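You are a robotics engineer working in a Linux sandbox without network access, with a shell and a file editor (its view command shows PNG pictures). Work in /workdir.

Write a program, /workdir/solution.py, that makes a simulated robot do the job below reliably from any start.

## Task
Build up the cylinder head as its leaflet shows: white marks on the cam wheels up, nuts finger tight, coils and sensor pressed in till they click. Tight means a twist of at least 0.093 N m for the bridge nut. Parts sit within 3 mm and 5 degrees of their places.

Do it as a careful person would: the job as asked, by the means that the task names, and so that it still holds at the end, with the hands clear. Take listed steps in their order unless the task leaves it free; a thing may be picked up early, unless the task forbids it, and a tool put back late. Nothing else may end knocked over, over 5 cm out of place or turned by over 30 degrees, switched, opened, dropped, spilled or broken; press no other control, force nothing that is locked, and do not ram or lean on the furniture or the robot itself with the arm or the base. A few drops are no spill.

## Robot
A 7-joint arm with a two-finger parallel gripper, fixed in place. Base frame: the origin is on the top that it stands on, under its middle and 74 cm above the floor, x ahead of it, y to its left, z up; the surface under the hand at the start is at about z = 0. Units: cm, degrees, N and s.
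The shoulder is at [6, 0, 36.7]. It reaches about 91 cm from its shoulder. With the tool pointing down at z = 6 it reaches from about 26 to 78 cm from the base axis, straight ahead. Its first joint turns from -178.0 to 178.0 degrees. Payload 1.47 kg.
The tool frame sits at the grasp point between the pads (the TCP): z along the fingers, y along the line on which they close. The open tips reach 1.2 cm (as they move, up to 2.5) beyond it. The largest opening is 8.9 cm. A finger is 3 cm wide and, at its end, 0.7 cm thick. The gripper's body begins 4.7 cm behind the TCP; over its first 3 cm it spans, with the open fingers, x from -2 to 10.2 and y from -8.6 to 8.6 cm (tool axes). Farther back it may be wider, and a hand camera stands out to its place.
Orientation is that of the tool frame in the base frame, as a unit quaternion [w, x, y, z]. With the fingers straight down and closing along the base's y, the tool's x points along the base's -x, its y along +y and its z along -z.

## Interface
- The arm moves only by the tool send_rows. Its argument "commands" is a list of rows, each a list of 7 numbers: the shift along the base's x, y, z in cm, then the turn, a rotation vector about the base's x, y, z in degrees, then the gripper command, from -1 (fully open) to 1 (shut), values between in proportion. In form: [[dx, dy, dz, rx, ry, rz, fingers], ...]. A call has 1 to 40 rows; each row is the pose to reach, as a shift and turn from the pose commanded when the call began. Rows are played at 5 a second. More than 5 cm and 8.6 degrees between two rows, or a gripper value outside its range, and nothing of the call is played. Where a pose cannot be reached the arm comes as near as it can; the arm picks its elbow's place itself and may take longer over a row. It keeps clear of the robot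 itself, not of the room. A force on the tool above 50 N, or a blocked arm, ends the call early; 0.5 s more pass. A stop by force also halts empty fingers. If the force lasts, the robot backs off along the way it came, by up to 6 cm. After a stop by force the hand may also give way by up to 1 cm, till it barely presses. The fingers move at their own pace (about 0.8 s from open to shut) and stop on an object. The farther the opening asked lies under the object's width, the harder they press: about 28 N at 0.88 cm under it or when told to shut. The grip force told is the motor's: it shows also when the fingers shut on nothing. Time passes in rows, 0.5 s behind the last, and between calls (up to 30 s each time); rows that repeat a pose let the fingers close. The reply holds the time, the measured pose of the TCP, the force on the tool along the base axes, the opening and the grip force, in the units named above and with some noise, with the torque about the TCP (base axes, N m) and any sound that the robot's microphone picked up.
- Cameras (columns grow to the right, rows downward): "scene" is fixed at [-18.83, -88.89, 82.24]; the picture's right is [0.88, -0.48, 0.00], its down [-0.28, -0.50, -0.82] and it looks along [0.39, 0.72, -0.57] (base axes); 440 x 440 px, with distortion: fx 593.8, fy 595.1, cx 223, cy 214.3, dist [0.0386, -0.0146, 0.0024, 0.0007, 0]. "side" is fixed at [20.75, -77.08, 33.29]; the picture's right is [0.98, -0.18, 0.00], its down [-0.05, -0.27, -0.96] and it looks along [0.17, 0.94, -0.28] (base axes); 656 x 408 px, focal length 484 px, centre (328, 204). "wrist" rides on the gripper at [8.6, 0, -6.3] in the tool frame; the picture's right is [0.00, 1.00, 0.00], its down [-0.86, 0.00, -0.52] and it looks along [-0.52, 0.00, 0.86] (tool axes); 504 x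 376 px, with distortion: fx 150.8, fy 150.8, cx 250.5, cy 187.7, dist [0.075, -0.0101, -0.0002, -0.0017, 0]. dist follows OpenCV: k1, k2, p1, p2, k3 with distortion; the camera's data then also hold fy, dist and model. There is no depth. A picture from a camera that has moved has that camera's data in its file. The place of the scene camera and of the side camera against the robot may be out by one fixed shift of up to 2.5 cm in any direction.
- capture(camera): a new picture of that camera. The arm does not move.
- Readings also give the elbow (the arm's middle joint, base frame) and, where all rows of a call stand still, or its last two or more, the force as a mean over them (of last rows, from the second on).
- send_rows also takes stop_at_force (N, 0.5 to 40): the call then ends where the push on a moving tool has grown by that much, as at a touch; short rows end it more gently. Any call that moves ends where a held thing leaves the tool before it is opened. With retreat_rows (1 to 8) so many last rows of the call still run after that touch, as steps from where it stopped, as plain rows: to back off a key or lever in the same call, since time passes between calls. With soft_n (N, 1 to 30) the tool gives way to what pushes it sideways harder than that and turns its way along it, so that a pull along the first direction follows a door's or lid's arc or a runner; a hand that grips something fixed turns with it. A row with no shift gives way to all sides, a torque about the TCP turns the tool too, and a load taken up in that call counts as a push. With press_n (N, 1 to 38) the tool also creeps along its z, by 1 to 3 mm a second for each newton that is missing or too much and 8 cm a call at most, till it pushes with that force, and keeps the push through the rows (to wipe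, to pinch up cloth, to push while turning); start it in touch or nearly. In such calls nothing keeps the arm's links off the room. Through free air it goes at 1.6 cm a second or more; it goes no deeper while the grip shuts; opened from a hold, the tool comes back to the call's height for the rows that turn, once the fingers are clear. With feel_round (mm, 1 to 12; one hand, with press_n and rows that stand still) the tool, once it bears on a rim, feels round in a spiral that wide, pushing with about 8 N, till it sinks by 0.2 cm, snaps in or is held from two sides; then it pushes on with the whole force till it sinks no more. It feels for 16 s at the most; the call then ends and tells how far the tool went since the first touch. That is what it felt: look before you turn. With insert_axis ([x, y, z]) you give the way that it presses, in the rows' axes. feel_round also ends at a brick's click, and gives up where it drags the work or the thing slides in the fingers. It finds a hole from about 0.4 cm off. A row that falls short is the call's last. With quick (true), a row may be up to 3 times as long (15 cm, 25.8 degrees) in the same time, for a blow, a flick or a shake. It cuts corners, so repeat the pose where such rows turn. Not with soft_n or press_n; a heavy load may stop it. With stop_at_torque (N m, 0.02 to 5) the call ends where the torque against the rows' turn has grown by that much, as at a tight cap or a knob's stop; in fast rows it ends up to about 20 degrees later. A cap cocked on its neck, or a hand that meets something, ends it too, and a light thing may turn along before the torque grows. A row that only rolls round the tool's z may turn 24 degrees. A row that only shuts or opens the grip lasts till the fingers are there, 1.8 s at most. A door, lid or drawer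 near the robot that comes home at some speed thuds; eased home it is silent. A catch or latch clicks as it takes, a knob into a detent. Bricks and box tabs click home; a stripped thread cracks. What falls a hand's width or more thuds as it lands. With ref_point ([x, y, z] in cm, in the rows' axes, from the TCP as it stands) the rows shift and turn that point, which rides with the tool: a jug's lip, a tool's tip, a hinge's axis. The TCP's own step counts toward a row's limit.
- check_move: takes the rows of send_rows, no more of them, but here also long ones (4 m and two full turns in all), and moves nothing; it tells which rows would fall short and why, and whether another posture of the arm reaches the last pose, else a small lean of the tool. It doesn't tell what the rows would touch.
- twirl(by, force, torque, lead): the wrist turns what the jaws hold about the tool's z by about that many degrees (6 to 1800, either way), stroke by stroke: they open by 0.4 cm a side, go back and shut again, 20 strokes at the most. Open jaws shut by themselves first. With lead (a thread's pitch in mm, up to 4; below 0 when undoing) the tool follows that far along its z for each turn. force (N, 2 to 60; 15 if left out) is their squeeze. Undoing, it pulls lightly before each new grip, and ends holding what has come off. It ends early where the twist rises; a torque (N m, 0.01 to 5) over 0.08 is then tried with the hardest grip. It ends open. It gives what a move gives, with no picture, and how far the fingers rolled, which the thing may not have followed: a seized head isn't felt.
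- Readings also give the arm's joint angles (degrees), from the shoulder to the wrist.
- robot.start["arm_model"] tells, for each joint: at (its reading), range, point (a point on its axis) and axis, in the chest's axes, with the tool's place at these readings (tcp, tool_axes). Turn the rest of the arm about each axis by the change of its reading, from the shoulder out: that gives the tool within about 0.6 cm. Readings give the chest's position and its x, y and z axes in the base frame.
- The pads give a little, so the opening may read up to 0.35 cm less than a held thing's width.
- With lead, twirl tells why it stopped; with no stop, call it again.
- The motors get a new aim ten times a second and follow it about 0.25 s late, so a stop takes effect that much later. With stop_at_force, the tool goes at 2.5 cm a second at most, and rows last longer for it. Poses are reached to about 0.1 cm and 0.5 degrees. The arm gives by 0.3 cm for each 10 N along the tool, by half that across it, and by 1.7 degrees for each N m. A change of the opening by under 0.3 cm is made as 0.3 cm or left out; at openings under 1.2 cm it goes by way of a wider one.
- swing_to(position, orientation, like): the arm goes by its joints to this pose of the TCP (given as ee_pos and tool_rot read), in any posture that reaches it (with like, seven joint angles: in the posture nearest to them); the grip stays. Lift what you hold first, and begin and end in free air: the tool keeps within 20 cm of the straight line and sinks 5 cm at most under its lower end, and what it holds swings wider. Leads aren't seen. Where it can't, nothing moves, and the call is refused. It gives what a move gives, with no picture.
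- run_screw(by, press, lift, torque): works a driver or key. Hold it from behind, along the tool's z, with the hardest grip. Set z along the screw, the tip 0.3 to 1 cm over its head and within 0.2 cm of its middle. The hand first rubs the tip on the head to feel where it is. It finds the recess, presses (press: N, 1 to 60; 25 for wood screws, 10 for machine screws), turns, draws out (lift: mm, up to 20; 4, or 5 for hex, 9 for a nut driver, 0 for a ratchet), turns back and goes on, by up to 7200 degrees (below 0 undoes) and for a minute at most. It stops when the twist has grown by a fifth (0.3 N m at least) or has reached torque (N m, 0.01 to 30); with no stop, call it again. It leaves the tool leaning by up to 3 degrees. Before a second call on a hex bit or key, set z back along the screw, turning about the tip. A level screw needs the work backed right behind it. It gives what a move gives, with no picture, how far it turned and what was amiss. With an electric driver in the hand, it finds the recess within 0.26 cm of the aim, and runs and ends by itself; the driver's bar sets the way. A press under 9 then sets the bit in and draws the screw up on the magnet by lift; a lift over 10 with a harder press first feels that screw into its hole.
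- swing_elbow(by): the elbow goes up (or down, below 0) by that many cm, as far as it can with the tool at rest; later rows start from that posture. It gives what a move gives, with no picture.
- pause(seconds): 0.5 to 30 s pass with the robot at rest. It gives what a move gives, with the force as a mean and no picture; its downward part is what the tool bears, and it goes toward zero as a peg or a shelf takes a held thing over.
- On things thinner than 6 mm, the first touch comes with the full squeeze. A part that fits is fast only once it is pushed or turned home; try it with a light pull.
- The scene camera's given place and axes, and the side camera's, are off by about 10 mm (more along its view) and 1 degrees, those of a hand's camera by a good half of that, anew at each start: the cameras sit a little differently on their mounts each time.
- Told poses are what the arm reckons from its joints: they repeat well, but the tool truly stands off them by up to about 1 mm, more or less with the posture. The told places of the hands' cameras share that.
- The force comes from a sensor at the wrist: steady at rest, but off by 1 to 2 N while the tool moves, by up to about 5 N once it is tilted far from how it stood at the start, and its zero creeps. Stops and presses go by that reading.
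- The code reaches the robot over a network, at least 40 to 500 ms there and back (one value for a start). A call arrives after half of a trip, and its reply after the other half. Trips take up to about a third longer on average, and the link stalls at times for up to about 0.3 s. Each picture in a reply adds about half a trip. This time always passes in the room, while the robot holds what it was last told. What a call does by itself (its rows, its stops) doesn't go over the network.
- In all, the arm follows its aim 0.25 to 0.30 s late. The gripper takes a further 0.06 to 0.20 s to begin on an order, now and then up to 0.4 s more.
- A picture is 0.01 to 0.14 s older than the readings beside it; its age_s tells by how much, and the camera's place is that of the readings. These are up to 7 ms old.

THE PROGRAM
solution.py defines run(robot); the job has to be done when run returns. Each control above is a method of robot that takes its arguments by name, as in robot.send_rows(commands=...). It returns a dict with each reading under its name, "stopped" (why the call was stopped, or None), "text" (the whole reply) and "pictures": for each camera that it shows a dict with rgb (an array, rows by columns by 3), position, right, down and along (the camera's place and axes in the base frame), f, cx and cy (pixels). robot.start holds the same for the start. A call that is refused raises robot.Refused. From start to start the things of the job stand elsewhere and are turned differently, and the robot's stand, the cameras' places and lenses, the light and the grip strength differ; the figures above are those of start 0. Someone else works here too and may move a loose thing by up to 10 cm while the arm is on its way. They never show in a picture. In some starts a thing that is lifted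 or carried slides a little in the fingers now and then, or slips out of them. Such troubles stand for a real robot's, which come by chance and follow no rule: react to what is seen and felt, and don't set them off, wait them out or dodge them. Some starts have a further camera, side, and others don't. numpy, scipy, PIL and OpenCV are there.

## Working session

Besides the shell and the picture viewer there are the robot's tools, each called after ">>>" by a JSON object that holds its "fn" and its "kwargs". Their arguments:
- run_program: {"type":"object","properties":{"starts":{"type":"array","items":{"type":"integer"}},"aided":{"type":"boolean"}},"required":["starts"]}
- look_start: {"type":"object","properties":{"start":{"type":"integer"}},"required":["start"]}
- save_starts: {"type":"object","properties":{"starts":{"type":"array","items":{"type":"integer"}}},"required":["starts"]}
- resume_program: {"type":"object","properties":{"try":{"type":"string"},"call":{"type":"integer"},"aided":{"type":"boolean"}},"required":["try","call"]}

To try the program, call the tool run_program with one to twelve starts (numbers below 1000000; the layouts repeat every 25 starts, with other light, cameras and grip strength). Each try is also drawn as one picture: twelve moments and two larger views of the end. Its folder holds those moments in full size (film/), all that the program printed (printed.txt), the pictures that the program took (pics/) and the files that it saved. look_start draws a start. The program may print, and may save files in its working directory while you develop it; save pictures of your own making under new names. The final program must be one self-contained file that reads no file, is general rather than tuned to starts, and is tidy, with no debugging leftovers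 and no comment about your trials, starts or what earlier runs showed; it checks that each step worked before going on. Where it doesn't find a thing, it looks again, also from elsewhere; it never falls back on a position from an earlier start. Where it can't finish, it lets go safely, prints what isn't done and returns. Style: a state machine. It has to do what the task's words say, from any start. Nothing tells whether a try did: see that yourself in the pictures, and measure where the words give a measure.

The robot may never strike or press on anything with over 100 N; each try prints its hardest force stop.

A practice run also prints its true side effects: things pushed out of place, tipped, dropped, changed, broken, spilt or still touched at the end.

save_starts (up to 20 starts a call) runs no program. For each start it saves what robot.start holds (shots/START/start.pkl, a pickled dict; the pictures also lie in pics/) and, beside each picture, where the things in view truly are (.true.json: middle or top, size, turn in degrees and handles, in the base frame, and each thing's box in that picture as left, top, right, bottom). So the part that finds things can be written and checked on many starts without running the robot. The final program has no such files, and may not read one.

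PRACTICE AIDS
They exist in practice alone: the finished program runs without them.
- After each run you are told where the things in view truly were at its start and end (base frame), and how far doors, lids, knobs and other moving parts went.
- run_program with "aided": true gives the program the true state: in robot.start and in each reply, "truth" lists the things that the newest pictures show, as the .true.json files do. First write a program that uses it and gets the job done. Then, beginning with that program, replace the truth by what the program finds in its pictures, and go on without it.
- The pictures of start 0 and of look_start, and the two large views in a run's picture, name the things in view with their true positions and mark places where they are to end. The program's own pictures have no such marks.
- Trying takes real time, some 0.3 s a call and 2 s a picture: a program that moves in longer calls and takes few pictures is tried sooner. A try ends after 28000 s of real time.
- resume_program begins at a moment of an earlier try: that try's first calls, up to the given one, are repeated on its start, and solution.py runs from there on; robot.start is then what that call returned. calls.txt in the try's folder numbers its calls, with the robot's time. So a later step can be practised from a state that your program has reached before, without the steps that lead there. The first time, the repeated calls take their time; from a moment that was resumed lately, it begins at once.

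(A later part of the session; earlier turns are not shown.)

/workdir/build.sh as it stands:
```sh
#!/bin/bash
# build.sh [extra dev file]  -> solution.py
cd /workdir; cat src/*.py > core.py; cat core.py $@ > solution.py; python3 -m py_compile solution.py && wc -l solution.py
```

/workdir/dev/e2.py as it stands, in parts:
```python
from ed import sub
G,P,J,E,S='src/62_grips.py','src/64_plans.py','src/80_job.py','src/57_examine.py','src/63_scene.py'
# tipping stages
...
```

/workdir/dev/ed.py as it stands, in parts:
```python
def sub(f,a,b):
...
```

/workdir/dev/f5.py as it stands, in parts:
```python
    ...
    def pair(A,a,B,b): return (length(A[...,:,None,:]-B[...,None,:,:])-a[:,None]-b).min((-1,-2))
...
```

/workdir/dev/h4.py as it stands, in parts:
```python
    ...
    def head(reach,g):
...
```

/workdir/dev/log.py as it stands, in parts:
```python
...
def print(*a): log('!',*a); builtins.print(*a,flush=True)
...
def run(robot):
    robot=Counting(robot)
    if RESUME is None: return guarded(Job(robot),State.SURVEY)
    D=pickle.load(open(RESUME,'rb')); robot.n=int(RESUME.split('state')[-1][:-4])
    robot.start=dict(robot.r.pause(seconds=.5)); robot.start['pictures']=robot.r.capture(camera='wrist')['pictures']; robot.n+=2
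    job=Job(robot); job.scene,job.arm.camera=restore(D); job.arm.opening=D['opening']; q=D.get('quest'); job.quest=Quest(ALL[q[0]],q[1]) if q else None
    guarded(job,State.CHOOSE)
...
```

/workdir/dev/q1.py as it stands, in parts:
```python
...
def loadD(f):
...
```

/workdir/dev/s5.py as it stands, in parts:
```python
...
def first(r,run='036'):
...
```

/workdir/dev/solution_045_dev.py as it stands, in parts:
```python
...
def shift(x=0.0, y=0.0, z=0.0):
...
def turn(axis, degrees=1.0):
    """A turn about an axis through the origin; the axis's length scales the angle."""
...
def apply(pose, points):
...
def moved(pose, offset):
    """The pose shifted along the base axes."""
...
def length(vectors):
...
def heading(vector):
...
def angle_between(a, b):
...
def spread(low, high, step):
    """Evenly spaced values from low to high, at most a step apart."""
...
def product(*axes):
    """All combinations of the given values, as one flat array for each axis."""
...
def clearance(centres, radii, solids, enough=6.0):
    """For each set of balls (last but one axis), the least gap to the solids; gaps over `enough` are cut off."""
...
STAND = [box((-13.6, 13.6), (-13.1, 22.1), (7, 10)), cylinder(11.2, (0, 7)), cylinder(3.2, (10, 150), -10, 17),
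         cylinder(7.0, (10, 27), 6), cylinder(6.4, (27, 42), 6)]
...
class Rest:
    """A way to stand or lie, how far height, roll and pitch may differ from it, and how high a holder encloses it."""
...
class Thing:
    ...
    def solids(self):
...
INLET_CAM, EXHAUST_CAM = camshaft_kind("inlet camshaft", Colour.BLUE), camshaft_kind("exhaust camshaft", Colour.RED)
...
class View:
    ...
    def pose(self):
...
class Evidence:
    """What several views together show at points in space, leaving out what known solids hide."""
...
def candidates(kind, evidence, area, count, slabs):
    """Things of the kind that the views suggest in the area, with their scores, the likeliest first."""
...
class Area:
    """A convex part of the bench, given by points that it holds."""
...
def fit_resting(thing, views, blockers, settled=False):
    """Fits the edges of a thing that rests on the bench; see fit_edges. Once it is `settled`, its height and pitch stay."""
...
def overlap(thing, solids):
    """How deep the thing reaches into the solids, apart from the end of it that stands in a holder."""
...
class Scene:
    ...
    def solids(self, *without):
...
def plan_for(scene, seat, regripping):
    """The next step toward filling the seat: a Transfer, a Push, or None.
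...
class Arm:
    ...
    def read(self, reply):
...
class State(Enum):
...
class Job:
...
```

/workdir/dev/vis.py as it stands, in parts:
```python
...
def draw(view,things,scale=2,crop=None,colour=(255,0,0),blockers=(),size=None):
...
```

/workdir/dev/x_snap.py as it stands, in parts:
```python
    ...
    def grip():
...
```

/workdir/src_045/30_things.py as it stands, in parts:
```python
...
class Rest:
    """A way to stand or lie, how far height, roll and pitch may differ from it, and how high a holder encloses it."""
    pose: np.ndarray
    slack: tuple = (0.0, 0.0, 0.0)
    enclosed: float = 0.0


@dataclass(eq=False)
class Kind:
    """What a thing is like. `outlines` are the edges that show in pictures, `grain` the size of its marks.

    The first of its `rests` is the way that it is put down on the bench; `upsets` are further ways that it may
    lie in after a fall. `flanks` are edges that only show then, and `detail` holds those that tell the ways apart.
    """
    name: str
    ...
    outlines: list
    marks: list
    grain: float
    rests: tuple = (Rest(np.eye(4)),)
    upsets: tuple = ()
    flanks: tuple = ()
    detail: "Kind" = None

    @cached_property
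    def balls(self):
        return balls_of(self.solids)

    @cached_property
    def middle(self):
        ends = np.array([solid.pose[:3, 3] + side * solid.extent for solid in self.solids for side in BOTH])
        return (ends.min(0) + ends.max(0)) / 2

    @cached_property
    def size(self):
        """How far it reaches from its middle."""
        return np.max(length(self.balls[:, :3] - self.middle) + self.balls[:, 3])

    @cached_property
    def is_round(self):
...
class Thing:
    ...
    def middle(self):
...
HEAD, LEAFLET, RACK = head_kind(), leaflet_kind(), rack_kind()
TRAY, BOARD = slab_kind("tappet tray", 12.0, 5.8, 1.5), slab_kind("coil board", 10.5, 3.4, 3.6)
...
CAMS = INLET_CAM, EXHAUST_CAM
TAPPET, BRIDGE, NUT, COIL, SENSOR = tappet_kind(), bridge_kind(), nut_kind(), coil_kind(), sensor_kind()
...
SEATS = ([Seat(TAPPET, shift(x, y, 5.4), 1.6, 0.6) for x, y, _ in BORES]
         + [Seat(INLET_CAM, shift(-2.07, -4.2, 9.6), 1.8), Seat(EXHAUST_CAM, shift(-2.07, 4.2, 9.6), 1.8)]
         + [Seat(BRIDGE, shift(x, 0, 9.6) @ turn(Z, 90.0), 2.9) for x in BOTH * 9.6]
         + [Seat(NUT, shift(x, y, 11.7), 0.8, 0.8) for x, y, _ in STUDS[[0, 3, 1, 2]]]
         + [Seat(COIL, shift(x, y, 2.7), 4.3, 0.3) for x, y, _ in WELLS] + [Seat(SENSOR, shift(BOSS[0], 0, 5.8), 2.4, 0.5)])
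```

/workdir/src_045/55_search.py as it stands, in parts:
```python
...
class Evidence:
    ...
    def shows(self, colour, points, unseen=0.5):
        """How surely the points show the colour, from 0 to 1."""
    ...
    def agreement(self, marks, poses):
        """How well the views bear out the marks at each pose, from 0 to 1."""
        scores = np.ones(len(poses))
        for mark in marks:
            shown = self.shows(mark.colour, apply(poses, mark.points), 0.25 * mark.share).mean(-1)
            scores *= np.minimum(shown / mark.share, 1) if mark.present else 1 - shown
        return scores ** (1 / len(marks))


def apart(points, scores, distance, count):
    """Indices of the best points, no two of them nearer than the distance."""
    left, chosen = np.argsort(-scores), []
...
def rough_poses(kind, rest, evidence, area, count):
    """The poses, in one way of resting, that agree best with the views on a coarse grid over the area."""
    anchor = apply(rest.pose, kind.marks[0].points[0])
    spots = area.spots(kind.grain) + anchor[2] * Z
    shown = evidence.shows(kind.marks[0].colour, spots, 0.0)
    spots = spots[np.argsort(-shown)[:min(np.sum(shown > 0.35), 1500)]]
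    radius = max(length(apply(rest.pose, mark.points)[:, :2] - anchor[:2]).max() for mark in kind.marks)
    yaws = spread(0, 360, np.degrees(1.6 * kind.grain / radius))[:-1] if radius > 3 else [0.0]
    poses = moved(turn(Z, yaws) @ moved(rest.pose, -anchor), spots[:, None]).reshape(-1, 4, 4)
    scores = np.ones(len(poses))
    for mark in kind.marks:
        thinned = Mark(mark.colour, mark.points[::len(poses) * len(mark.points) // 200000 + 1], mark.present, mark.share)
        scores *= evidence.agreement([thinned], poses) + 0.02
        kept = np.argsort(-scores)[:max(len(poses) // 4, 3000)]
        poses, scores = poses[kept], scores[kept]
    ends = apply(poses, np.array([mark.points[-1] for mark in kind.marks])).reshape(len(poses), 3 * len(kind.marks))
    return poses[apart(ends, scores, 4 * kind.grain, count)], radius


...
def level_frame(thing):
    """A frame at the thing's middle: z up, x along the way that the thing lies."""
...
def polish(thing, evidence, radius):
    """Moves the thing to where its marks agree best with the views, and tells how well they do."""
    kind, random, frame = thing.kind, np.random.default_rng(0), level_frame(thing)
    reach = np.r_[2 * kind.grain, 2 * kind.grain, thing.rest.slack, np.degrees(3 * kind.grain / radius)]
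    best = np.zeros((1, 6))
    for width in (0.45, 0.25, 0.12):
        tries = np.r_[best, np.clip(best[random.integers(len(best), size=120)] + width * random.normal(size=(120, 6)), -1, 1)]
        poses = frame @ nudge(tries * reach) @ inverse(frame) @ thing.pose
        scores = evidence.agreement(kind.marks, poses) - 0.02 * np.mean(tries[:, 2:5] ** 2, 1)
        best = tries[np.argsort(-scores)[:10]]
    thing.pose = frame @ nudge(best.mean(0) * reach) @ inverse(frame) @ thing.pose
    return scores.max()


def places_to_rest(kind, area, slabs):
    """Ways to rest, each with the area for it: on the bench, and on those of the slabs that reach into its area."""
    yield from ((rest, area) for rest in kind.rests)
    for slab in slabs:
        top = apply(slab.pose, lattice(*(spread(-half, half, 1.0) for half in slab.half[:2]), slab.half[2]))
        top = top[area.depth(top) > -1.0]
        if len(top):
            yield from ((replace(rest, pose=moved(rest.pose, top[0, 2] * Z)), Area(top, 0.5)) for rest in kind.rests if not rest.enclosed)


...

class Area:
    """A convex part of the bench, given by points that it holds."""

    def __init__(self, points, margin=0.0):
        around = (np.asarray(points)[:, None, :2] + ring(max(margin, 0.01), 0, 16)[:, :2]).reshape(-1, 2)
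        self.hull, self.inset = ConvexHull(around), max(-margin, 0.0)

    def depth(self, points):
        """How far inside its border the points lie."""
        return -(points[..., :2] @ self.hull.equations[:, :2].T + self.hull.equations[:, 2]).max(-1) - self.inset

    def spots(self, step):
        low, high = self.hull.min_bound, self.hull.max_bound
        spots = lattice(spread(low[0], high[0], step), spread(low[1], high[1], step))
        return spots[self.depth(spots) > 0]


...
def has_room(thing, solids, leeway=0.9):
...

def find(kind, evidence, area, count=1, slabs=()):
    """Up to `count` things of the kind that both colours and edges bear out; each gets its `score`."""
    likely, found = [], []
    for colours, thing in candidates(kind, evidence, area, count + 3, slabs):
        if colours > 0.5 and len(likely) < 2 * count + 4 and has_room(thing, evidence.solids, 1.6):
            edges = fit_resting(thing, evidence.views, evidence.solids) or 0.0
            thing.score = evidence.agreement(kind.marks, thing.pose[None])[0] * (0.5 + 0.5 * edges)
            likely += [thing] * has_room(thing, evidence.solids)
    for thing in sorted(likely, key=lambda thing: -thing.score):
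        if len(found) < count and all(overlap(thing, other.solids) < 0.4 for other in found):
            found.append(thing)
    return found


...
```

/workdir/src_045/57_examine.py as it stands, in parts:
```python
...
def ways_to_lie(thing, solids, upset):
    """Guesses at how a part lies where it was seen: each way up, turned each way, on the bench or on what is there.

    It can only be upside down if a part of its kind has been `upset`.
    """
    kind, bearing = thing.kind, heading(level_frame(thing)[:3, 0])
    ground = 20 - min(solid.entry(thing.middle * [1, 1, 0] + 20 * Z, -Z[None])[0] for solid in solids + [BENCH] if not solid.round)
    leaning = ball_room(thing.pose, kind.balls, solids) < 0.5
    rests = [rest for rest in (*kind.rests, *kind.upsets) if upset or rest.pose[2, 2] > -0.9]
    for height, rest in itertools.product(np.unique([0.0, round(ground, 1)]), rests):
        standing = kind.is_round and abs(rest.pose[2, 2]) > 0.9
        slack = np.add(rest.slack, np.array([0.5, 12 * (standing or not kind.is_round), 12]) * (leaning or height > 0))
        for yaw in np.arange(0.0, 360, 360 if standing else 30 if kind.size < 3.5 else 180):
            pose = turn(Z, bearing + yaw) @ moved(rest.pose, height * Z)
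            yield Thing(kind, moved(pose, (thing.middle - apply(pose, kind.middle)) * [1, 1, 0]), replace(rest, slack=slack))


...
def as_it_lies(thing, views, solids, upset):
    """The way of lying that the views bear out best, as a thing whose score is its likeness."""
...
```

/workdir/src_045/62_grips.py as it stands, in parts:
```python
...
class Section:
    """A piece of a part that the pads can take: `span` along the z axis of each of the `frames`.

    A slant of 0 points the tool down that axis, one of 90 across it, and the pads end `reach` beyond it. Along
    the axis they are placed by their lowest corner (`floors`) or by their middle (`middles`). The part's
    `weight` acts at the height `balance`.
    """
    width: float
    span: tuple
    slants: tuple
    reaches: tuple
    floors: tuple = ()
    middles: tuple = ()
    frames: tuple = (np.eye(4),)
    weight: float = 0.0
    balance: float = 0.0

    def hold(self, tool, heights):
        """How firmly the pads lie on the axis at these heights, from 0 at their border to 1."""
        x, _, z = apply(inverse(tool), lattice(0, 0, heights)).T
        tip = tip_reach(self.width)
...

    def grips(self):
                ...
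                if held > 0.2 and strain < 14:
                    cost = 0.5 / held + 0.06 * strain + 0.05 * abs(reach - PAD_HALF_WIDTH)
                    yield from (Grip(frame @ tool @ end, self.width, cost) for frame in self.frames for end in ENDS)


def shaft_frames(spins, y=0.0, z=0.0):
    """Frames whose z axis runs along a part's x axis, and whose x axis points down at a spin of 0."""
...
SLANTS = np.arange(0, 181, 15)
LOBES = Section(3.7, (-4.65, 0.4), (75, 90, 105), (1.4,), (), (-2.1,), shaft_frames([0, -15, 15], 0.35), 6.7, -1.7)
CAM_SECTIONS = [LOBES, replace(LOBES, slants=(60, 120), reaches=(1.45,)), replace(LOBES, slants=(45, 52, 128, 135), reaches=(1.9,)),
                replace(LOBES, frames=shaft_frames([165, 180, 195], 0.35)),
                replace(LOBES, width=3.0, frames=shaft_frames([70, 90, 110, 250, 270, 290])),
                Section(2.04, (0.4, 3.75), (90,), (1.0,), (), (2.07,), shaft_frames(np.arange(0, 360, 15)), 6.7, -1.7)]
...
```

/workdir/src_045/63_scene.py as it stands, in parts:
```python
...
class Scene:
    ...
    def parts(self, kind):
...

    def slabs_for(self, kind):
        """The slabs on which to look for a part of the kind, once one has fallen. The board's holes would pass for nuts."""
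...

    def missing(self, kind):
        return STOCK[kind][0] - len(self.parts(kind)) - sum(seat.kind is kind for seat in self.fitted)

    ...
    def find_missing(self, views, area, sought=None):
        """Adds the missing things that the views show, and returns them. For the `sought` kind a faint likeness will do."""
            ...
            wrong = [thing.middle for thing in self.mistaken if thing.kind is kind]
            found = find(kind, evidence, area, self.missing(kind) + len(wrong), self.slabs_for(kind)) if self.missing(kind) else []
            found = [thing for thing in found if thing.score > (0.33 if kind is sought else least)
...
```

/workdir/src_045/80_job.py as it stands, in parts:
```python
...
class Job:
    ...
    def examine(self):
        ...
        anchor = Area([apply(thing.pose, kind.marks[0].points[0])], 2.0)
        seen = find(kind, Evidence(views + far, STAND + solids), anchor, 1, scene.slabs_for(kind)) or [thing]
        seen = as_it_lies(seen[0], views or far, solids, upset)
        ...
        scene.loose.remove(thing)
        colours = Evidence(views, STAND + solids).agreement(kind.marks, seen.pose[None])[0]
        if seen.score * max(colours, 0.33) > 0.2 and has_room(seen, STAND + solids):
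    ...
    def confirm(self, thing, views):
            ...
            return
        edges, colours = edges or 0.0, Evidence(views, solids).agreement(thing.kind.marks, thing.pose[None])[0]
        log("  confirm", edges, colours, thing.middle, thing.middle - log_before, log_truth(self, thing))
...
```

```bash
cd /workdir && n=$(grep -n "plan 18 " runs/045_start209/log.txt | head -1 | cut -d: -f1); tail -n +$n runs/045_start209/log.txt | grep -v "^CHOOSE\|^RECOVER\|  scene" | cut -c1-150 | head -90
```

```text
  plan 18 sensor [18.59 11.32 1.30]  5.28 w 2.60 lean 61 30
PICK #2064 t3273 cpu174 m217
  confirm 0.69 0.95 [18.70 11.09 1.30] [0.11 -0.23 0.00] 
  confirm 0.67 0.99 [18.71 11.14 1.30] [0.01 0.05 0.00] 
  shut 2.60 2.60 [-0.06 -0.02 -0.01] [-0.90 0.80 0.70]
  hand ref 2086 0.59 2.60 
CARRY #2089 t3314 cpu175 m217
  hand now 2091 0.68 2.60 
INSERT #2095 t3322 cpu175 m217
  hand now 2097 0.70 2.60 
  hand now 2101 0.69 2.60 
  head 0.59 [-0.01 0.03 -0.01] 
  lowered True -0.27 [-0.20 0.10 1.50] 2.60
PRESS #2111 t3346 cpu175 m217
  holding 2.60 [0.00 0.20 0.20] 0.00
    ['heard: snap'] send_rows 2123
  push [0.04 -0.01 -0.09] [-0.60 0.30 3.70] True (array([0., 0., 0.]), array([-0.6,  0.3,  3.7]))
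CHECK #2126 t3367 cpu175 m217
  head 0.66 [-0.03 0.06 -0.00] 
  check 1 0.65 [-0.04 0.07 -0.02] 0.00 
READ_MARKS #2128 t3368 cpu175 m217
  mark in 1.03 0.91 
  mark ex -0.92 0.89 
FINISH #2138 t3382 cpu176 m217
! The cylinder head is built up.
```

```bash
cd /workdir && n=$(grep -n "plan.* sensor" runs/045_start209/log.txt | head -1 | cut -d: -f1); tail -n +$n runs/045_start209/log.txt | grep -v "^CHOOSE\|^RECOVER\|  scene" | cut -c1-150 | head -80
```

```text
  plan 8 sensor [18.49 12.74 1.30] STAGE t90 h0.0 5.95 w 2.60 lean 33 30
PICK #494 t671 cpu51 m217
  confirm 0.67 0.76 [18.57 12.66 1.30] [0.08 -0.09 0.00] 
  confirm 0.62 0.38 [18.52 12.71 1.30] [-0.06 0.06 0.00] 
! pick: the sensor is not where it was
SEARCH #508 t699 cpu51 m217
EXAMINE #526 t722 cpu52 m217
  first 90.00 0.74 [-0.07 0.11 0.00]
  examined sensor 2 tilt 90.00 score 0.62 [18.48 12.83 1.30] 
  plan 8 sensor [18.48 12.83 1.30] STAGE t90 h0.0 5.97 w 2.60 lean 33 30
PICK #548 t758 cpu60 m217
  confirm 0.68 0.76 [18.56 12.66 1.30] [0.08 -0.17 0.00] 
  confirm 0.63 0.38 [18.52 12.71 1.30] [-0.03 0.05 0.00] 
  short [0.08 -0.53 0.75] [-0.30 -0.10 1.40] [-0.10 -0.08 -0.01]
! pick: the sensor has something in the fingers' way
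SEARCH #570 t795 cpu61 m217
EXAMINE #588 t818 cpu61 m217
  first 90.00 0.71 [-0.05 0.08 -0.00]
  examined sensor 2 tilt 90.00 score 0.65 [18.45 12.83 1.30] 
  plan 8 sensor [18.45 12.83 1.30] STAGE t90 h0.0 6.53 w 2.60 lean 33 30
PICK #610 t854 cpu70 m217
  confirm 0.68 0.78 [18.56 12.65 1.30] [0.11 -0.19 0.00] 
  confirm 0.63 0.40 [18.51 12.70 1.30] [-0.05 0.05 0.00] 
  short [0.23 -0.49 0.65] [-0.20 -0.70 1.10] [-0.07 -0.05 -0.01]
! pick: the sensor has something in the fingers' way
SEARCH #632 t891 cpu70 m217
EXAMINE #650 t914 cpu71 m217
  first 90.00 0.73 [-0.07 0.12 0.00]
  examined sensor 2 tilt 90.00 score 0.61 [18.48 12.83 1.30] 
  plan push sensor [18.48 12.83 1.30] [17.03 14.14 2.10] [2.12 -2.12 -0.60] 65 4.84 top
PUSH #672 t950 cpu81 m217
  confirm 0.34 0.36 [18.41 12.38 1.30] [-0.06 -0.45 0.00] 
  pushed [2.07 -2.09 -1.09] [-1.10 0.80 0.80] None
! push: the sensor was pushed out, to be gripped
SEARCH #695 t999 cpu82 m217
EXAMINE #713 t1024 cpu83 m217
  first 90.00 0.70 [0.01 0.11 0.00]
  examined sensor 2 tilt 90.00 score 0.60 [20.7 11.93 1.30] 
  plan push sensor [20.7 11.93 1.30] [22.5 10.73 2.10] [-1.15 -2.77 -0.60] 65 4.84 top
PUSH #730 t1055 cpu96 m217
  confirm 0.69 0.50 [21.1 12.20 1.30] [0.41 0.26 0.00] 
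! push: the sensor lies differently
  plan 8 inlet camshaft [19.04 41.7 2.27]  1.89 w 2.04 lean 5 0
PICK #740 t1078 cpu108 m217
  confirm 0.66 0.73 [19.01 41.7 2.27] [-0.02 -0.00 -0.00] 
  confirm 0.64 0.69 [19.00 41.7 2.27] [-0.02 0.02 0.00] 
  shut 2.05 2.04 [0.01 0.06 0.03] [-0.90 -0.20 0.60]
  hand ref 762 0.58 2.01 
CARRY #765 t1126 cpu109 m217
  hand now 767 0.55 2.01 
INSERT #770 t1131 cpu109 m217
  hand now 772 0.53 2.01 
  hand now 776 0.55 2.01 
  head 0.62 [0.03 -0.05 0.01] 
  lowered True 0.13 [0.50 2.10 -5.90] 2.01
CHECK #786 t1154 cpu109 m217
  head 0.78 [-0.00 -0.04 0.02] 
  check 1 0.74 [0.07 -0.03 0.01] 1.78 
READ_MARKS #788 t1155 cpu109 m217
  mark in 2.00 0.82 
TURN_CAM #797 t1167 cpu109 m217
  holding 6.29 [0.10 0.00 0.40] 0.00
  mark in 1.64 0.70 
READ_MARKS #816 t1188 cpu109 m217
  mark in 1.05 0.80 
  plan 9 exhaust camshaft [49.0 58.6 2.86]  1.65 w 3.70 lean 17 15
PICK #825 t1200 cpu110 m217
  confirm 0.72 0.87 [48.9 58.6 2.86] [-0.08 0.05 -0.00] 
  confirm 0.68 0.83 [48.9 58.6 2.86] [-0.02 -0.02 -0.00] 
  shut 3.84 3.70 [-0.01 0.01 -0.02] [0.60 0.90 0.00]
  hand ref 845 0.55 3.84 
CARRY #848 t1230 cpu110 m217
  hand now 850 0.54 3.84 
INSERT #853 t1236 cpu110 m217
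  hand now 855 0.58 3.84 
  hand now 859 0.59 3.84 
  head 0.64 [-0.03 -0.12 0.02] 
  lowered True 0.14 [1.30 1.20 -5.30] 3.84
CHECK #869 t1259 cpu111 m217
  head 0.83 [-0.03 -0.09 -0.02] 
```

```bash
cd /workdir/dev && python3 - <<'E'
from ed import sub
sub('src/62_grips.py','''    `weight` acts at the height `balance`.
    """''','''    `weight` acts at the height `balance`. A hold that the part can roll out of has a `cost` of its own.
    """''')
sub('src/62_grips.py','''    balance: float = 0.0

''','''    balance: float = 0.0
    cost: float = 0.0

''')
sub('src/62_grips.py','cost = 0.5 / held + 0.06','cost = self.cost + 0.5 / held + 0.06')
sub('src/62_grips.py','''(-2.1,), shaft_frames([0, -15, 15], 0.35), 6.7, -1.7)
CAM_SECTIONS = [LOBES, replace(LOBES, slants=(60, 120), reaches=(1.45,)), replace(LOBES, slants=(45, 52, 128, 135), reaches=(1.9,)),
                replace(LOBES, frames=shaft_frames([165, 180, 195], 0.35)),
''','''(-2.1,), shaft_frames([0, 180], 0.35), 6.7, -1.7)
NOSES = [LOBES, replace(LOBES, slants=(60, 120), reaches=(1.45,)), replace(LOBES, slants=(45, 52, 128, 135), reaches=(1.9,))]
CAM_SECTIONS = [*NOSES, *(replace(section, frames=shaft_frames([-15, 15, 165, 195], 0.35), cost=0.6) for section in NOSES),
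''')
E
cd /workdir && ./build.sh dev/log.py && cat src/50_fit.py && cd dev && cat > p1.py <<'E'
from q1 import *
D,sc,V,_=loadD('../runs/045_start219/views1156.pkl')
print(len(V))
ims=[cv2.resize(v.rgb,(420,313)) for v in V[:12]]
cv2.imwrite('/workdir/v/q1.png',np.vstack([np.hstack(ims[i:i+3]) for i in range(0,len(ims),3)])[...,::-1])
E
python3 p1.py
```

```text
3013 solution.py


# ---------------------------------------------------------------------------------------------------------
# Measuring a thing's pose by its edges
# ---------------------------------------------------------------------------------------------------------

EDGE_STEP = 0.5
CLEAR_EDGE = 0.07


def nudge(values):
    """The pose that shifts by the first three values and turns by the last three."""
    return moved(turn(values[..., 3:]), values[..., :3])


def edges_in_sight(view, thing, blockers):
    """Points on those of the thing's edges that the view shows, and the edges' directions, in the thing's frame."""
    kind, eye = thing.kind, apply(inverse(thing.pose), view.eye)
    outlines = [*kind.outlines, *kind.flanks] if abs(thing.pose[2, 2]) < 0.8 else kind.outlines
    points, ways = (np.concatenate(both) for both in zip(*[solid.edges(eye, 0.55 * kind.grain) for solid in outlines]))
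    shown = np.flatnonzero(view.sees(apply(thing.pose, points), blockers))
    shown = shown[~hidden(eye, points[shown], [solid.grown(-0.02) for solid in kind.solids])]
    return points[shown], ways[shown]


def edge_profiles(view, pose, points, ways, frame, span):
    """For each edge point: the picture's contrast across that edge, to `span` pixels either way, and the
    pixels by which the point moves across it for nudges of the thing (in `frame`) and of the camera."""
    points, ways, axes = apply(pose, points), ways @ pose[:3, :3].T, view.pose[:3, :3]
    local = view.local(points)
    pixels = view.pixels(local)
    slope = np.stack([(view.pixels(local + 0.01 * axis) - pixels) / 0.01 for axis in np.eye(3)], -1)
    along = unit(np.einsum("nij,nj->ni", slope, ways @ axes))
    across = along[:, ::-1] * [1, -1]
    offsets = np.arange(-span - EDGE_STEP, span + 1.5 * EDGE_STEP, EDGE_STEP)
    spots = (pixels[:, None, None] + offsets[:, None, None] * across[:, None, None]
             + np.array([-1.0, 0, 1])[:, None] * along[:, None, None])
    colours = sample(view.rgb, spots).mean(2)
    contrast = length(colours[:, 2:] - colours[:, :-2]) / (colours[:, 1:-1].mean((1, 2))[:, None] + 40) / np.sqrt(3)
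    pull = np.einsum("ni,nij->nj", across, slope)
    push = pull @ axes.T @ frame[:3, :3]
    levers = apply(inverse(frame), points)
    return contrast, np.c_[push, np.radians(np.cross(levers, push)), -pull, -np.radians(np.cross(local, pull))]


def best_nudge(contrast, motion, span):
    """The nudge, in units of its reach, that lays most edge points on contrast: a search that narrows down."""
    strength = contrast ** 2 / (contrast ** 2 + CLEAR_EDGE ** 2)
    strength = (strength - strength.mean(1, keepdims=True)).astype(np.float32)
    random = np.random.default_rng(0)
    best = np.zeros((1, motion.shape[1]))
    for width, blur in ((0.55, 2.0), (0.25, 1.5), (0.12, 1.0), (0.05, 0.7), (0.02, 0.7)):
        tries = np.r_[best, np.clip(best[random.integers(len(best), size=400)]
                                    + width * random.normal(size=(400, motion.shape[1])), -1.2, 1.2)]
        columns = np.clip(np.rint((tries @ motion.T + span) / EDGE_STEP), 0, strength.shape[1] - 1).astype(int)
        scores = cv2.GaussianBlur(strength, (9, 1), blur)[np.arange(len(strength)), columns].mean(1)
        best = tries[np.argsort(0.01 * np.sum(tries ** 2, 1) - scores)[:8]]
    return best[0]


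def nearest_edges(contrast, span):
    """For each profile, the offset in pixels of the clear edge nearest its middle, and how clear that is (0 to 1)."""
    before, middle, after = contrast[:, :-2], contrast[:, 1:-1], contrast[:, 2:]
    offsets = np.arange(1, contrast.shape[1] - 1) * EDGE_STEP - span
    offsets = offsets + EDGE_STEP * 0.5 * (after - before) / np.maximum(2 * middle - before - after, 1e-6)
    strength = np.where((middle >= before) & (middle > after), middle ** 2 / (middle ** 2 + CLEAR_EDGE ** 2), 0)
    chosen = np.arange(len(contrast)), np.argmax(strength / (1 + (offsets / 1.2) ** 2), 1)
    return np.clip(offsets[chosen], -span, span), strength[chosen]


def fit_edges(thing, views, reach, frame=None, blockers=(), camera_reach=np.zeros(6)):
    """Moves the thing, and the camera's correction, until the thing's edges lie on those in the views.

    `reach` tells how far the thing may be off along and about the axes of `frame` (by default the base axes at
    its middle). Returns the share of its edges that are then found, or None if too little of it is in sight.
    """
    frame = shift(*thing.middle) if frame is None else frame
    reach, camera = np.r_[reach, camera_reach].astype(float), views[0].camera
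    free, done, first_pose = reach > 0, np.zeros(12), thing.pose
    for turn_number, span in enumerate((10, 2.5, 2.5, 2.5, 2.5)):
        if turn_number < 2:
            seen = [(view, edges_in_sight(view, thing, blockers)) for view in views]
            if sum(len(points) for _, (points, _) in seen) < 12:
                thing.pose = first_pose
                return None
        profiles = [edge_profiles(view, thing.pose, *edges, frame, span) for view, edges in seen if len(edges[0])]
        contrast, motion = (np.concatenate(both) for both in zip(*profiles))
        motion, step = (motion * reach)[:, free], np.zeros(12)
        offsets, strength = nearest_edges(contrast, span)
        if span == 10 and free.any():
            thinned = slice(None, None, len(contrast) // 600 + 1)
            step[free] = best_nudge(contrast[thinned], motion[thinned], span)
        elif free.any():
            for _ in range(4):
                weights = strength / (1 + ((offsets - motion @ step[free]) / 0.5) ** 2) / 0.6 ** 2
                step[free] = np.linalg.solve(motion.T * weights @ motion + np.eye(free.sum()),
                                             motion.T * weights @ offsets - done[free])
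        done += step
        thing.pose = frame @ nudge((step * reach)[:6]) @ inverse(frame) @ thing.pose
        camera.correction = camera.correction @ nudge((step * reach)[6:])
    return float(np.mean(strength * (np.abs(offsets - motion @ step[free]) < 0.9)))


def pad_frame(tool):
    """A frame between the pads: y along the line on which they close, z as nearly straight down as they let a part slide."""
    return tool @ shift(z=1.5) @ turn(Y, np.degrees(np.arctan2(-tool[2, 0], -tool[2, 2])))


def pose_as_gripped(thing, view, blockers):
    """A part's pose once the fingers have shut on it, which may have pushed it aside."""
    sway = 0.0 if thing.kind.size < 2.5 else 1.5
    fit_edges(thing, [view], [0.08, 0.25, 0, sway, 0, sway], pad_frame(view.tool), blockers)
    return thing.pose


def seen_in_fingers(thing, view):
    """A held part, scored by its edges. It counts as having slid only where that explains the view clearly better."""
    kind, frame, slid = thing.kind, pad_frame(view.tool), Thing(thing.kind, thing.pose)
    steady = fit_edges(Thing(kind, thing.pose), [view], [0.05, 0.05, 0, 0, 0, 0], frame) or 0.0
    edges = fit_edges(slid, [view], [0.2, 0.08, 0.9, 1.0, min(1.5 * kind.size, 10), 0.5], frame) or 0.0
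    if kind in CAMS:
        edges = fit_edges(slid, [view], [0.2, 0.3, 0.3, 8, 2, 1], slid.pose) or 0.0
    return replace(slid, score=edges) if edges > max(1.3 * steady + 0.05, 0.35) else replace(thing, score=steady)
13
```

View /workdir/v/q1.png

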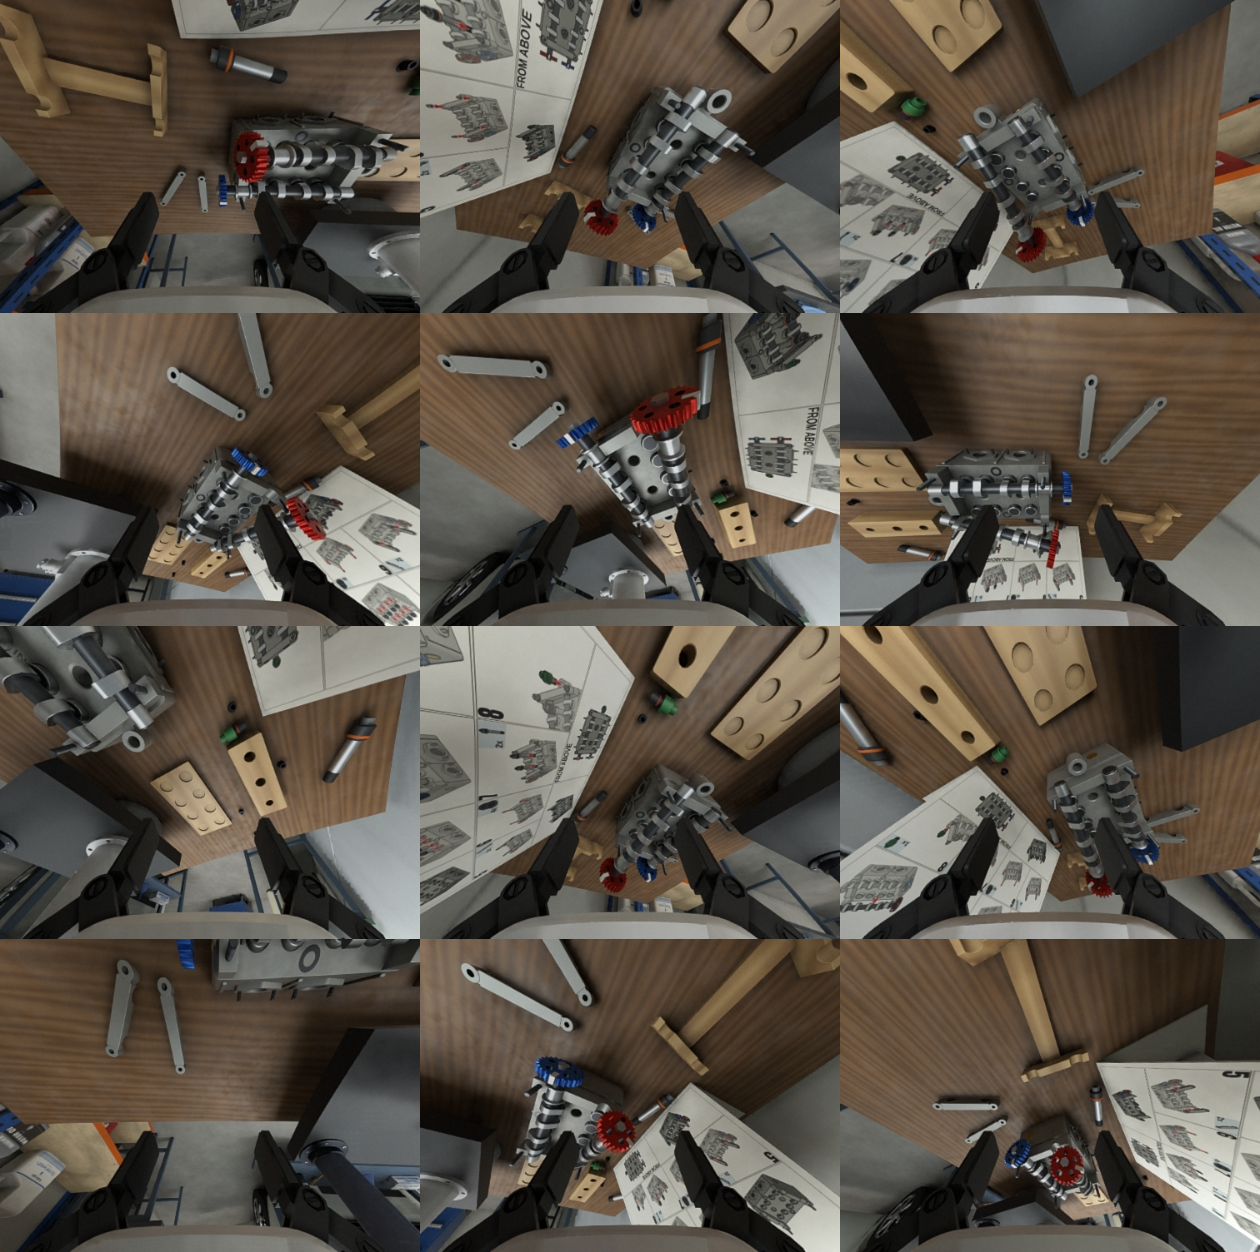

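```bash
cd /workdir/dev && cat > p2.py <<'E'
from q1 import *
for f in ('1131','1243','1156'):
    D,sc,V,_=loadD(f'../runs/045_start219/views{f}.pkl')
    k=EXHAUST_CAM; ev=Evidence(V,STAND+sc.solids()); t0=time.time()
    pk=replace(k,marks=k.marks[:2],rests=[Rest(shift(z=z)@turn(Y,p),(1.0,0,5)) for z in (10,12,14) for p in (-16.,-8.,0.,8.,16.)])
    area=Area([sc.head.middle],20)
    C=candidates(pk,ev,area,6,())
    print(f,len(C),time.time()-t0)
    out=[]
    for s,t in C[:40]:
        p0=t.middle; e=fit_resting(t,V,ev.solids) or 0
        out.append((e,s,t))
    for e,s,t in sorted(out,key=lambda o:-o[0])[:5]: print('  ',round(e,2),round(s,2),[c[1] for c in C].index(t),t.middle,round(heading(t.pose[:3,0])),round(angle_between(t.pose[:3,0],Z)),round(overlap(t,ev.solids),2))
    print(time.time()-t0)
t=max(out,key=lambda o:o[0])[2]
ims=[draw(v,[t],crop=10,size=400) for v in V[:6]]
cv2.imwrite('/workdir/v/q1.png',np.vstack([np.hstack(ims[i:i+3]) for i in range(0,len(ims),3)])[...,::-1])
E
export OMP_NUM_THREADS=1; python3 p2.py
```

```text
1131 90 1.199894905090332
   0.59 0.85 29 [32.76 30.06 12.12] -97 103 -0.0
   0.59 0.92 2 [32.76 30.06 12.11] -97 103 -0.0
   0.59 0.91 5 [32.76 30.06 12.11] -97 103 -0.0
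   0.59 0.93 0 [32.76 30.06 12.11] -97 103 -0.0
   0.59 0.93 1 [32.76 30.06 12.11] -97 103 -0.0
5.964452028274536
1243 90 1.0245413780212402
   0.57 0.9 9 [32.75 30.06 12.09] -97 103 -0.0
   0.57 0.88 14 [32.75 30.05 12.09] -97 103 -0.0
   0.57 0.95 1 [32.75 30.06 12.09] -97 103 -0.0
   0.57 0.91 8 [32.75 30.05 12.09] -97 103 -0.0
   0.57 0.93 6 [32.75 30.06 12.09] -97 103 -0.0
5.621206283569336
1156 84 2.4614481925964355
   0.6 0.91 0 [32.75 30.06 12.11] -97 103 -0.0
   0.6 0.9 2 [32.75 30.06 12.11] -97 103 -0.0
   0.6 0.89 5 [32.75 30.06 12.11] -97 103 -0.0
   0.6 0.91 1 [32.75 30.06 12.11] -97 103 -0.0
   0.6 0.8 35 [32.76 30.06 12.11] -97 103 -0.0
12.731332540512085
```

View /workdir/v/q1.png

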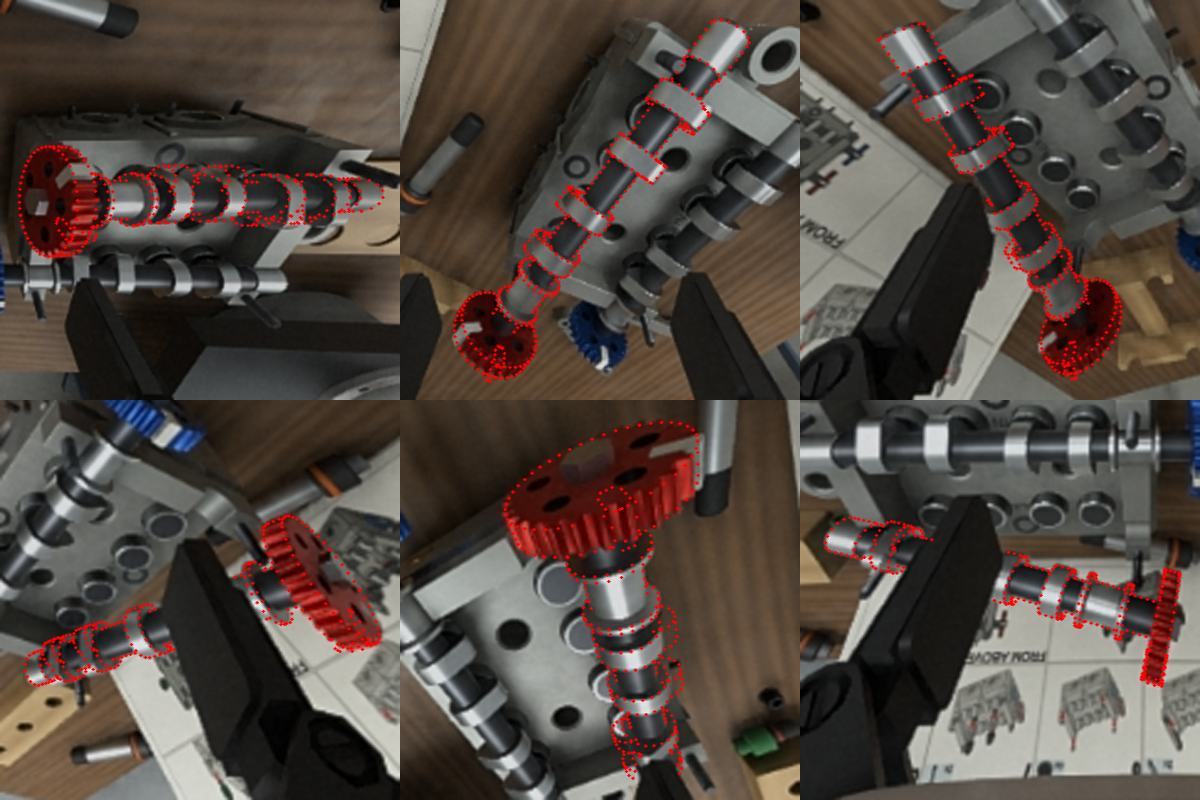

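```bash
cd /workdir/dev && python3 - <<'E'
from ed import sub
sub('src/30_things.py','''    """A way to stand or lie, how far height, roll and pitch may differ from it, and how high a holder encloses it."""
    pose: np.ndarray
    slack: tuple = (0.0, 0.0, 0.0)
    enclosed: float = 0.0
''','''    """A way to stand or lie, how far height, roll and pitch may differ from it, and how high a holder encloses it.

    One on top of another thing has that thing as its `perch`.
    """
    pose: np.ndarray
    slack: tuple = (0.0, 0.0, 0.0)
    enclosed: float = 0.0
    perch: "Thing" = None

    @property
    def on_head(self):
        return bool(self.perch) and self.perch.kind is HEAD
''')
sub('src/30_things.py','''    @cached_property
    def is_round(self):
        return all(solid.round and length(solid.pose[:2, 3]) < 1e-6 for solid in self.solids)
''','''    @cached_property
    def is_round(self):
        return all(solid.round and length(solid.pose[:2, 3]) < 1e-6 for solid in self.solids)

    def marks_in(self, rest):
        """Against the head's grey, only the marks that are present tell anything."""
        return [mark for mark in self.marks if mark.present or not rest.on_head]
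''')
sub('src/55_search.py','''    anchor = apply(rest.pose, kind.marks[0].points[0])
    spots = area.spots(kind.grain) + anchor[2] * Z
    shown = evidence.shows(kind.marks[0].colour, spots, 0.0)
    spots = spots[np.argsort(-shown)[:min(np.sum(shown > 0.35), 1500)]]
    radius = max(length(apply(rest.pose, mark.points)[:, :2] - anchor[:2]).max() for mark in kind.marks)
''','''    marks, anchor = kind.marks_in(rest), apply(rest.pose, kind.marks[0].points[0])
    spots = area.spots(kind.grain) + anchor[2] * Z
    if rest.perch:
        spots = spots[clearance(spots[:, None] * [1, 1, 0], 0.0, rest.perch.solids[:1], 99) < 0.7 * kind.size]
    shown = evidence.shows(marks[0].colour, spots, 0.0)
    spots = spots[np.argsort(-shown)[:min(np.sum(shown > 0.35), 1500)]]
    radius = max(length(apply(rest.pose, mark.points)[:, :2] - anchor[:2]).max() for mark in marks)
''')
sub('src/55_search.py','''    for mark in kind.marks:
        thinned''','''    for mark in marks:
        thinned''')
sub('src/55_search.py','''    ends = apply(poses, np.array([mark.points[-1] for mark in kind.marks])).reshape(len(poses), 3 * len(kind.marks))
''','''    ends = apply(poses, np.array([mark.points[-1] for mark in marks])).reshape(len(poses), 3 * len(marks))
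''')
sub('src/55_search.py','evidence.agreement(kind.marks, poses) - 0.02','evidence.agreement(kind.marks_in(thing.rest), poses) - 0.02')
s=open('/workdir/src/55_search.py').read()
a=s.index('def places_to_rest'); b=s.index('class Area')
s=s[:a]+'''def candidates(kind, evidence, area, count, perches):
    """Things of the kind that the views suggest in the area, with their scores, the likeliest first."""
    found = []
    for rest in (*kind.rests, *perches):
        poses, radius = rough_poses(kind, rest, evidence, area, count)
        for thing in [Thing(kind, pose, rest) for pose in poses[evidence.agreement(kind.marks_in(rest), poses) > 0.35]]:
            found.append((polish(thing, evidence, radius), thing))
    return sorted(found, key=lambda pair: -pair[0])


'''+s[b:]
open('/workdir/src/55_search.py','w').write(s)
sub('src/55_search.py','''def find(kind, evidence, area, count=1, slabs=()):
    """Up to `count` things of the kind that both colours and edges bear out; each gets its `score`."""
    likely, found = [], []
    for colours, thing in candidates(kind, evidence, area, count + 3, slabs):''','''def find(kind, evidence, area, count=1, perches=()):
    """Up to `count` things of the kind that both colours and edges bear out; each gets its `score`.

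    `perches` are further rests to look for them in.
    """
    likely, found = [], []
    for colours, thing in candidates(kind, evidence, area, count + 3, perches):''')
sub('src/55_search.py','''thing.score = evidence.agreement(kind.marks, thing.pose[None])[0] * (0.5 + 0.5 * edges)''','''thing.score = evidence.bears_out(thing) * (0.5 + 0.5 * edges)''')
sub('src/55_search.py','''        return scores ** (1 / len(marks))
''','''        return scores ** (1 / len(marks))

    def bears_out(self, thing):
        return self.agreement(thing.kind.marks_in(thing.rest), thing.pose[None])[0]
''')
s=open('/workdir/src/63_scene.py').read()
a=s.index('    def slabs_for'); b=s.index('    def missing')
s=s[:a]+'''    def perches(self, kind):
        """The rests on top of other things in which a part is looked for, once one of its kind has been upset.

        The board's holes would pass for nuts, and on the head only a part with a colour of its own shows.
        """
        slabs = self.parts(TRAY) + self.parts(BOARD) * (kind is not NUT)
        rests = [replace(rest, pose=moved(rest.pose, 2 * slab.middle[2] * Z), perch=slab)
                 for slab in slabs for rest in kind.rests if not rest.enclosed]
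        if kind in (*CAMS, COIL, SENSOR):
            rests += [Rest(shift(z=height) @ turn(Y, pitch) @ kind.rests[0].pose, (1.0, 0, 5), perch=self.head)
                      for height, pitch in itertools.product((7.5, 9.5, 11.5), spread(-20, 12, 8))]
        return rests if kind in self.upset else []

'''+s[b:]
s=s.replace('self.slabs_for(kind)','self.perches(kind)')
open('/workdir/src/63_scene.py','w').write(s)
sub('src/80_job.py','scene.slabs_for(kind)','scene.perches(kind)')
sub('src/80_job.py','colours = Evidence(views, STAND + solids).agreement(kind.marks, seen.pose[None])[0]','colours = Evidence(views, STAND + solids).bears_out(seen)')
sub('src/80_job.py','Evidence(views, solids).agreement(thing.kind.marks, thing.pose[None])[0]','Evidence(views, solids).bears_out(thing)')
sub('src/57_examine.py','''    It can only be upside down if a part of its kind has been `upset`.
    """
    kind, bearing = thing.kind, heading(level_frame(thing)[:3, 0])
''','''    It can only be upside down if a part of its kind has been `upset`. On the head it can only be rolled otherwise.
    """
    kind, bearing = thing.kind, heading(level_frame(thing)[:3, 0])
    if thing.rest.on_head:
        for roll in np.arange(0.0, 360, 360 if kind.is_round else 30):
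            yield Thing(kind, thing.pose @ turn(X, roll), replace(thing.rest, slack=(0.3, 15, 2)))
        return
''')
E
cd /workdir && ./build.sh dev/log.py && cd dev && cat > p3.py <<'E'
from q1 import *
D,sc,V,_=loadD(f'../runs/045_start219/views1131.pkl'); sc.upset.add(EXHAUST_CAM); t0=time.time()
t,=sc.find_missing(V,Area([[31.5,33.9,0]],18),EXHAUST_CAM); print(t.middle,t.score,t.rest.on_head,time.time()-t0)
solids=sc.solids(t); seen=find(t.kind,Evidence(V,STAND+solids),Area([apply(t.pose,t.kind.marks[0].points[0])],2.0),1,sc.perches(t.kind))[0]
seen=as_it_lies(seen,V,solids,True); print(seen.middle,seen.pose[:3,2],seen.score,has_room(seen,STAND+solids),Evidence(V,STAND+solids).bears_out(seen),time.time()-t0)
sc.loose.remove(t); sc.loose.append(seen)
p=plan_for(sc,SEATS[9],False); print(type(p),p.cost,p.stage and p.stage.height,p.grip.width,time.time()-t0)
ims=[draw(v,[seen],crop=10,size=300) for v in V[:3]]
cv2.imwrite('/workdir/v/q1.png',np.hstack(ims)[...,::-1])
E
export OMP_NUM_THREADS=1; python3 p3.py; sed -i 's/slabs_for/perches/g' r206b.py r206c.py s4.py; python3 r206c.py
```

```text
3035 solution.py
[32.76 30.06 12.12] 0.6978682119949384 True 2.0677685737609863
[32.76 30.07 12.11] [ 0.84 -0.21  0.5 ] 0.819724998740236 True 0.903026230434657 6.08129096031189
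<class 'core.Transfer'> 6.00922629977545 0.5 2.04 30.993058443069458
[ 40.7  -25.07   4.9 ] 0.9257236350974275
[ 40.71 -25.05   4.88] [-0.01 -0.02  1.  ] 0.870136515973166 True
<class 'core.Transfer'> 2.2070439650554423 None
```

```bash
cd /workdir && ls runs/045_start219/state1111.pkl && sed -i 's/job.quest=Quest(ALL\[q\[0\]\],q\[1\]) if q else None$/job.quest=Quest(ALL[q[0]],q[1]) if q else None; job.scene.upset|={ALL[q[0]]} if q else set()/' dev/log.py && grep -c "upset|=" dev/log.py && cat > dev/x_res.py <<'E'

RESUME='/workdir/runs/045_start219/state1111.pkl'
_choose=Job.choose
def _stop(s): return State.FINISH if SEATS[10] in s.scene.fitted else _choose(s)
Job.choose=_stop
E
./build.sh dev/log.py dev/x_res.py
```

```text
runs/045_start219/state1111.pkl
1
3040 solution.py
```

>>> {"fn": "resume_program", "kwargs": {"try": "045_start219", "call": 1111}}

```text
start 219: the program ran to its end; ended at 2681 s after 581 calls; force stops 0; side effects: none; picture: runs/046_start219/film.png
truly, at the start (base frame, cm): cylinder head middle [27.2, 28.5, 6.3], turned -90.0 degrees; bucket tappet middle [35.0, 4.0, 1.3], turned 133.0 degrees; bucket tappet middle [42.5, -21.0, 1.3], turned 72.0 degrees; bucket tappet middle [7.1, -17.6, 1.3], turned 101.0 degrees; bucket tappet middle [42.0, 19.9, 1.3], turned -110.0 degrees; bucket tappet middle [35.2, -1.5, 1.3], turned -36.0 degrees; bucket tappet middle [22.9, -17.3, 1.3], turned -44.0 degrees; bucket tappet middle [54.3, 3.9, 1.3], turned -28.0 degrees; bucket tappet middle [30.0, -18.9, 1.3], turned 21.0 degrees; inlet camshaft middle [13.1, 71.2, 2.3], turned 11.0 degrees; exhaust camshaft middle [46.1, 66.3, 4.0], turned -100.0 degrees; bearing bridge middle [12.7, 48.2, 1.1], turned -87.0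 degrees; bearing bridge middle [15.2, 57.2, 1.1], turned 59.0 degrees; bridge nut middle [43.3, 13.4, 0.7], turned 115.0 degrees; bridge nut middle [48.5, -3.0, 0.7], turned -82.0 degrees; bridge nut middle [34.6, -12.4, 0.7], turned -142.0 degrees
truly, at the end (base frame, cm): cylinder head middle [27.2, 28.5, 6.3], turned -90.0 degrees; bucket tappet middle [22.9, 32.5, 6.7], turned -154.0 degrees; bucket tappet middle [22.9, 36.3, 6.7], turned 83.0 degrees; bucket tappet middle [31.4, 28.0, 6.7], turned -81.0 degrees; bucket tappet middle [23.0, 24.1, 6.7], turned 91.0 degrees; bucket tappet middle [31.4, 32.5, 6.7], turned 45.0 degrees; bucket tappet middle [23.0, 27.9, 6.7], turned 150.0 degrees; bucket tappet middle [31.4, 24.1, 6.7], turned -53.0 degrees; bucket tappet middle [31.3, 36.4, 6.7], turned -137.0 degrees; inlet camshaft middle [23.0, 32.3, 9.6], turned -90.0 degrees; exhaust camshaft middle [38.4, 43.8, 3.2], turned -82.0 degrees; bearing bridge middle [12.7, 48.2, 1.1], turned -87.0 degrees; bearing bridge middle [15.2, 57.2, 1.1], turned 59.0 degrees; bridge nut middle [43.3, 13.4, 0.7], turned 115.0 degrees; bridge nut middle [48.5, -3.0, 0.7], turned -82.0 degrees; bridge nut middle [34.6, -12.4, 0.7], turned -142.0 degrees
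pick: the arm was stopped: stopped in row 3: the held thing left the tool; the commanded pose is now the measured one
recover: the arm was stopped: stopped in row 1: the held thing left the tool; the commanded pose is now the measured one
check: the exhaust camshaft is not in its seat
Not done: not fitted: exhaust camshaft, bridge, bridge, nut, nut, nut, nut, coil, coil, sensor
```

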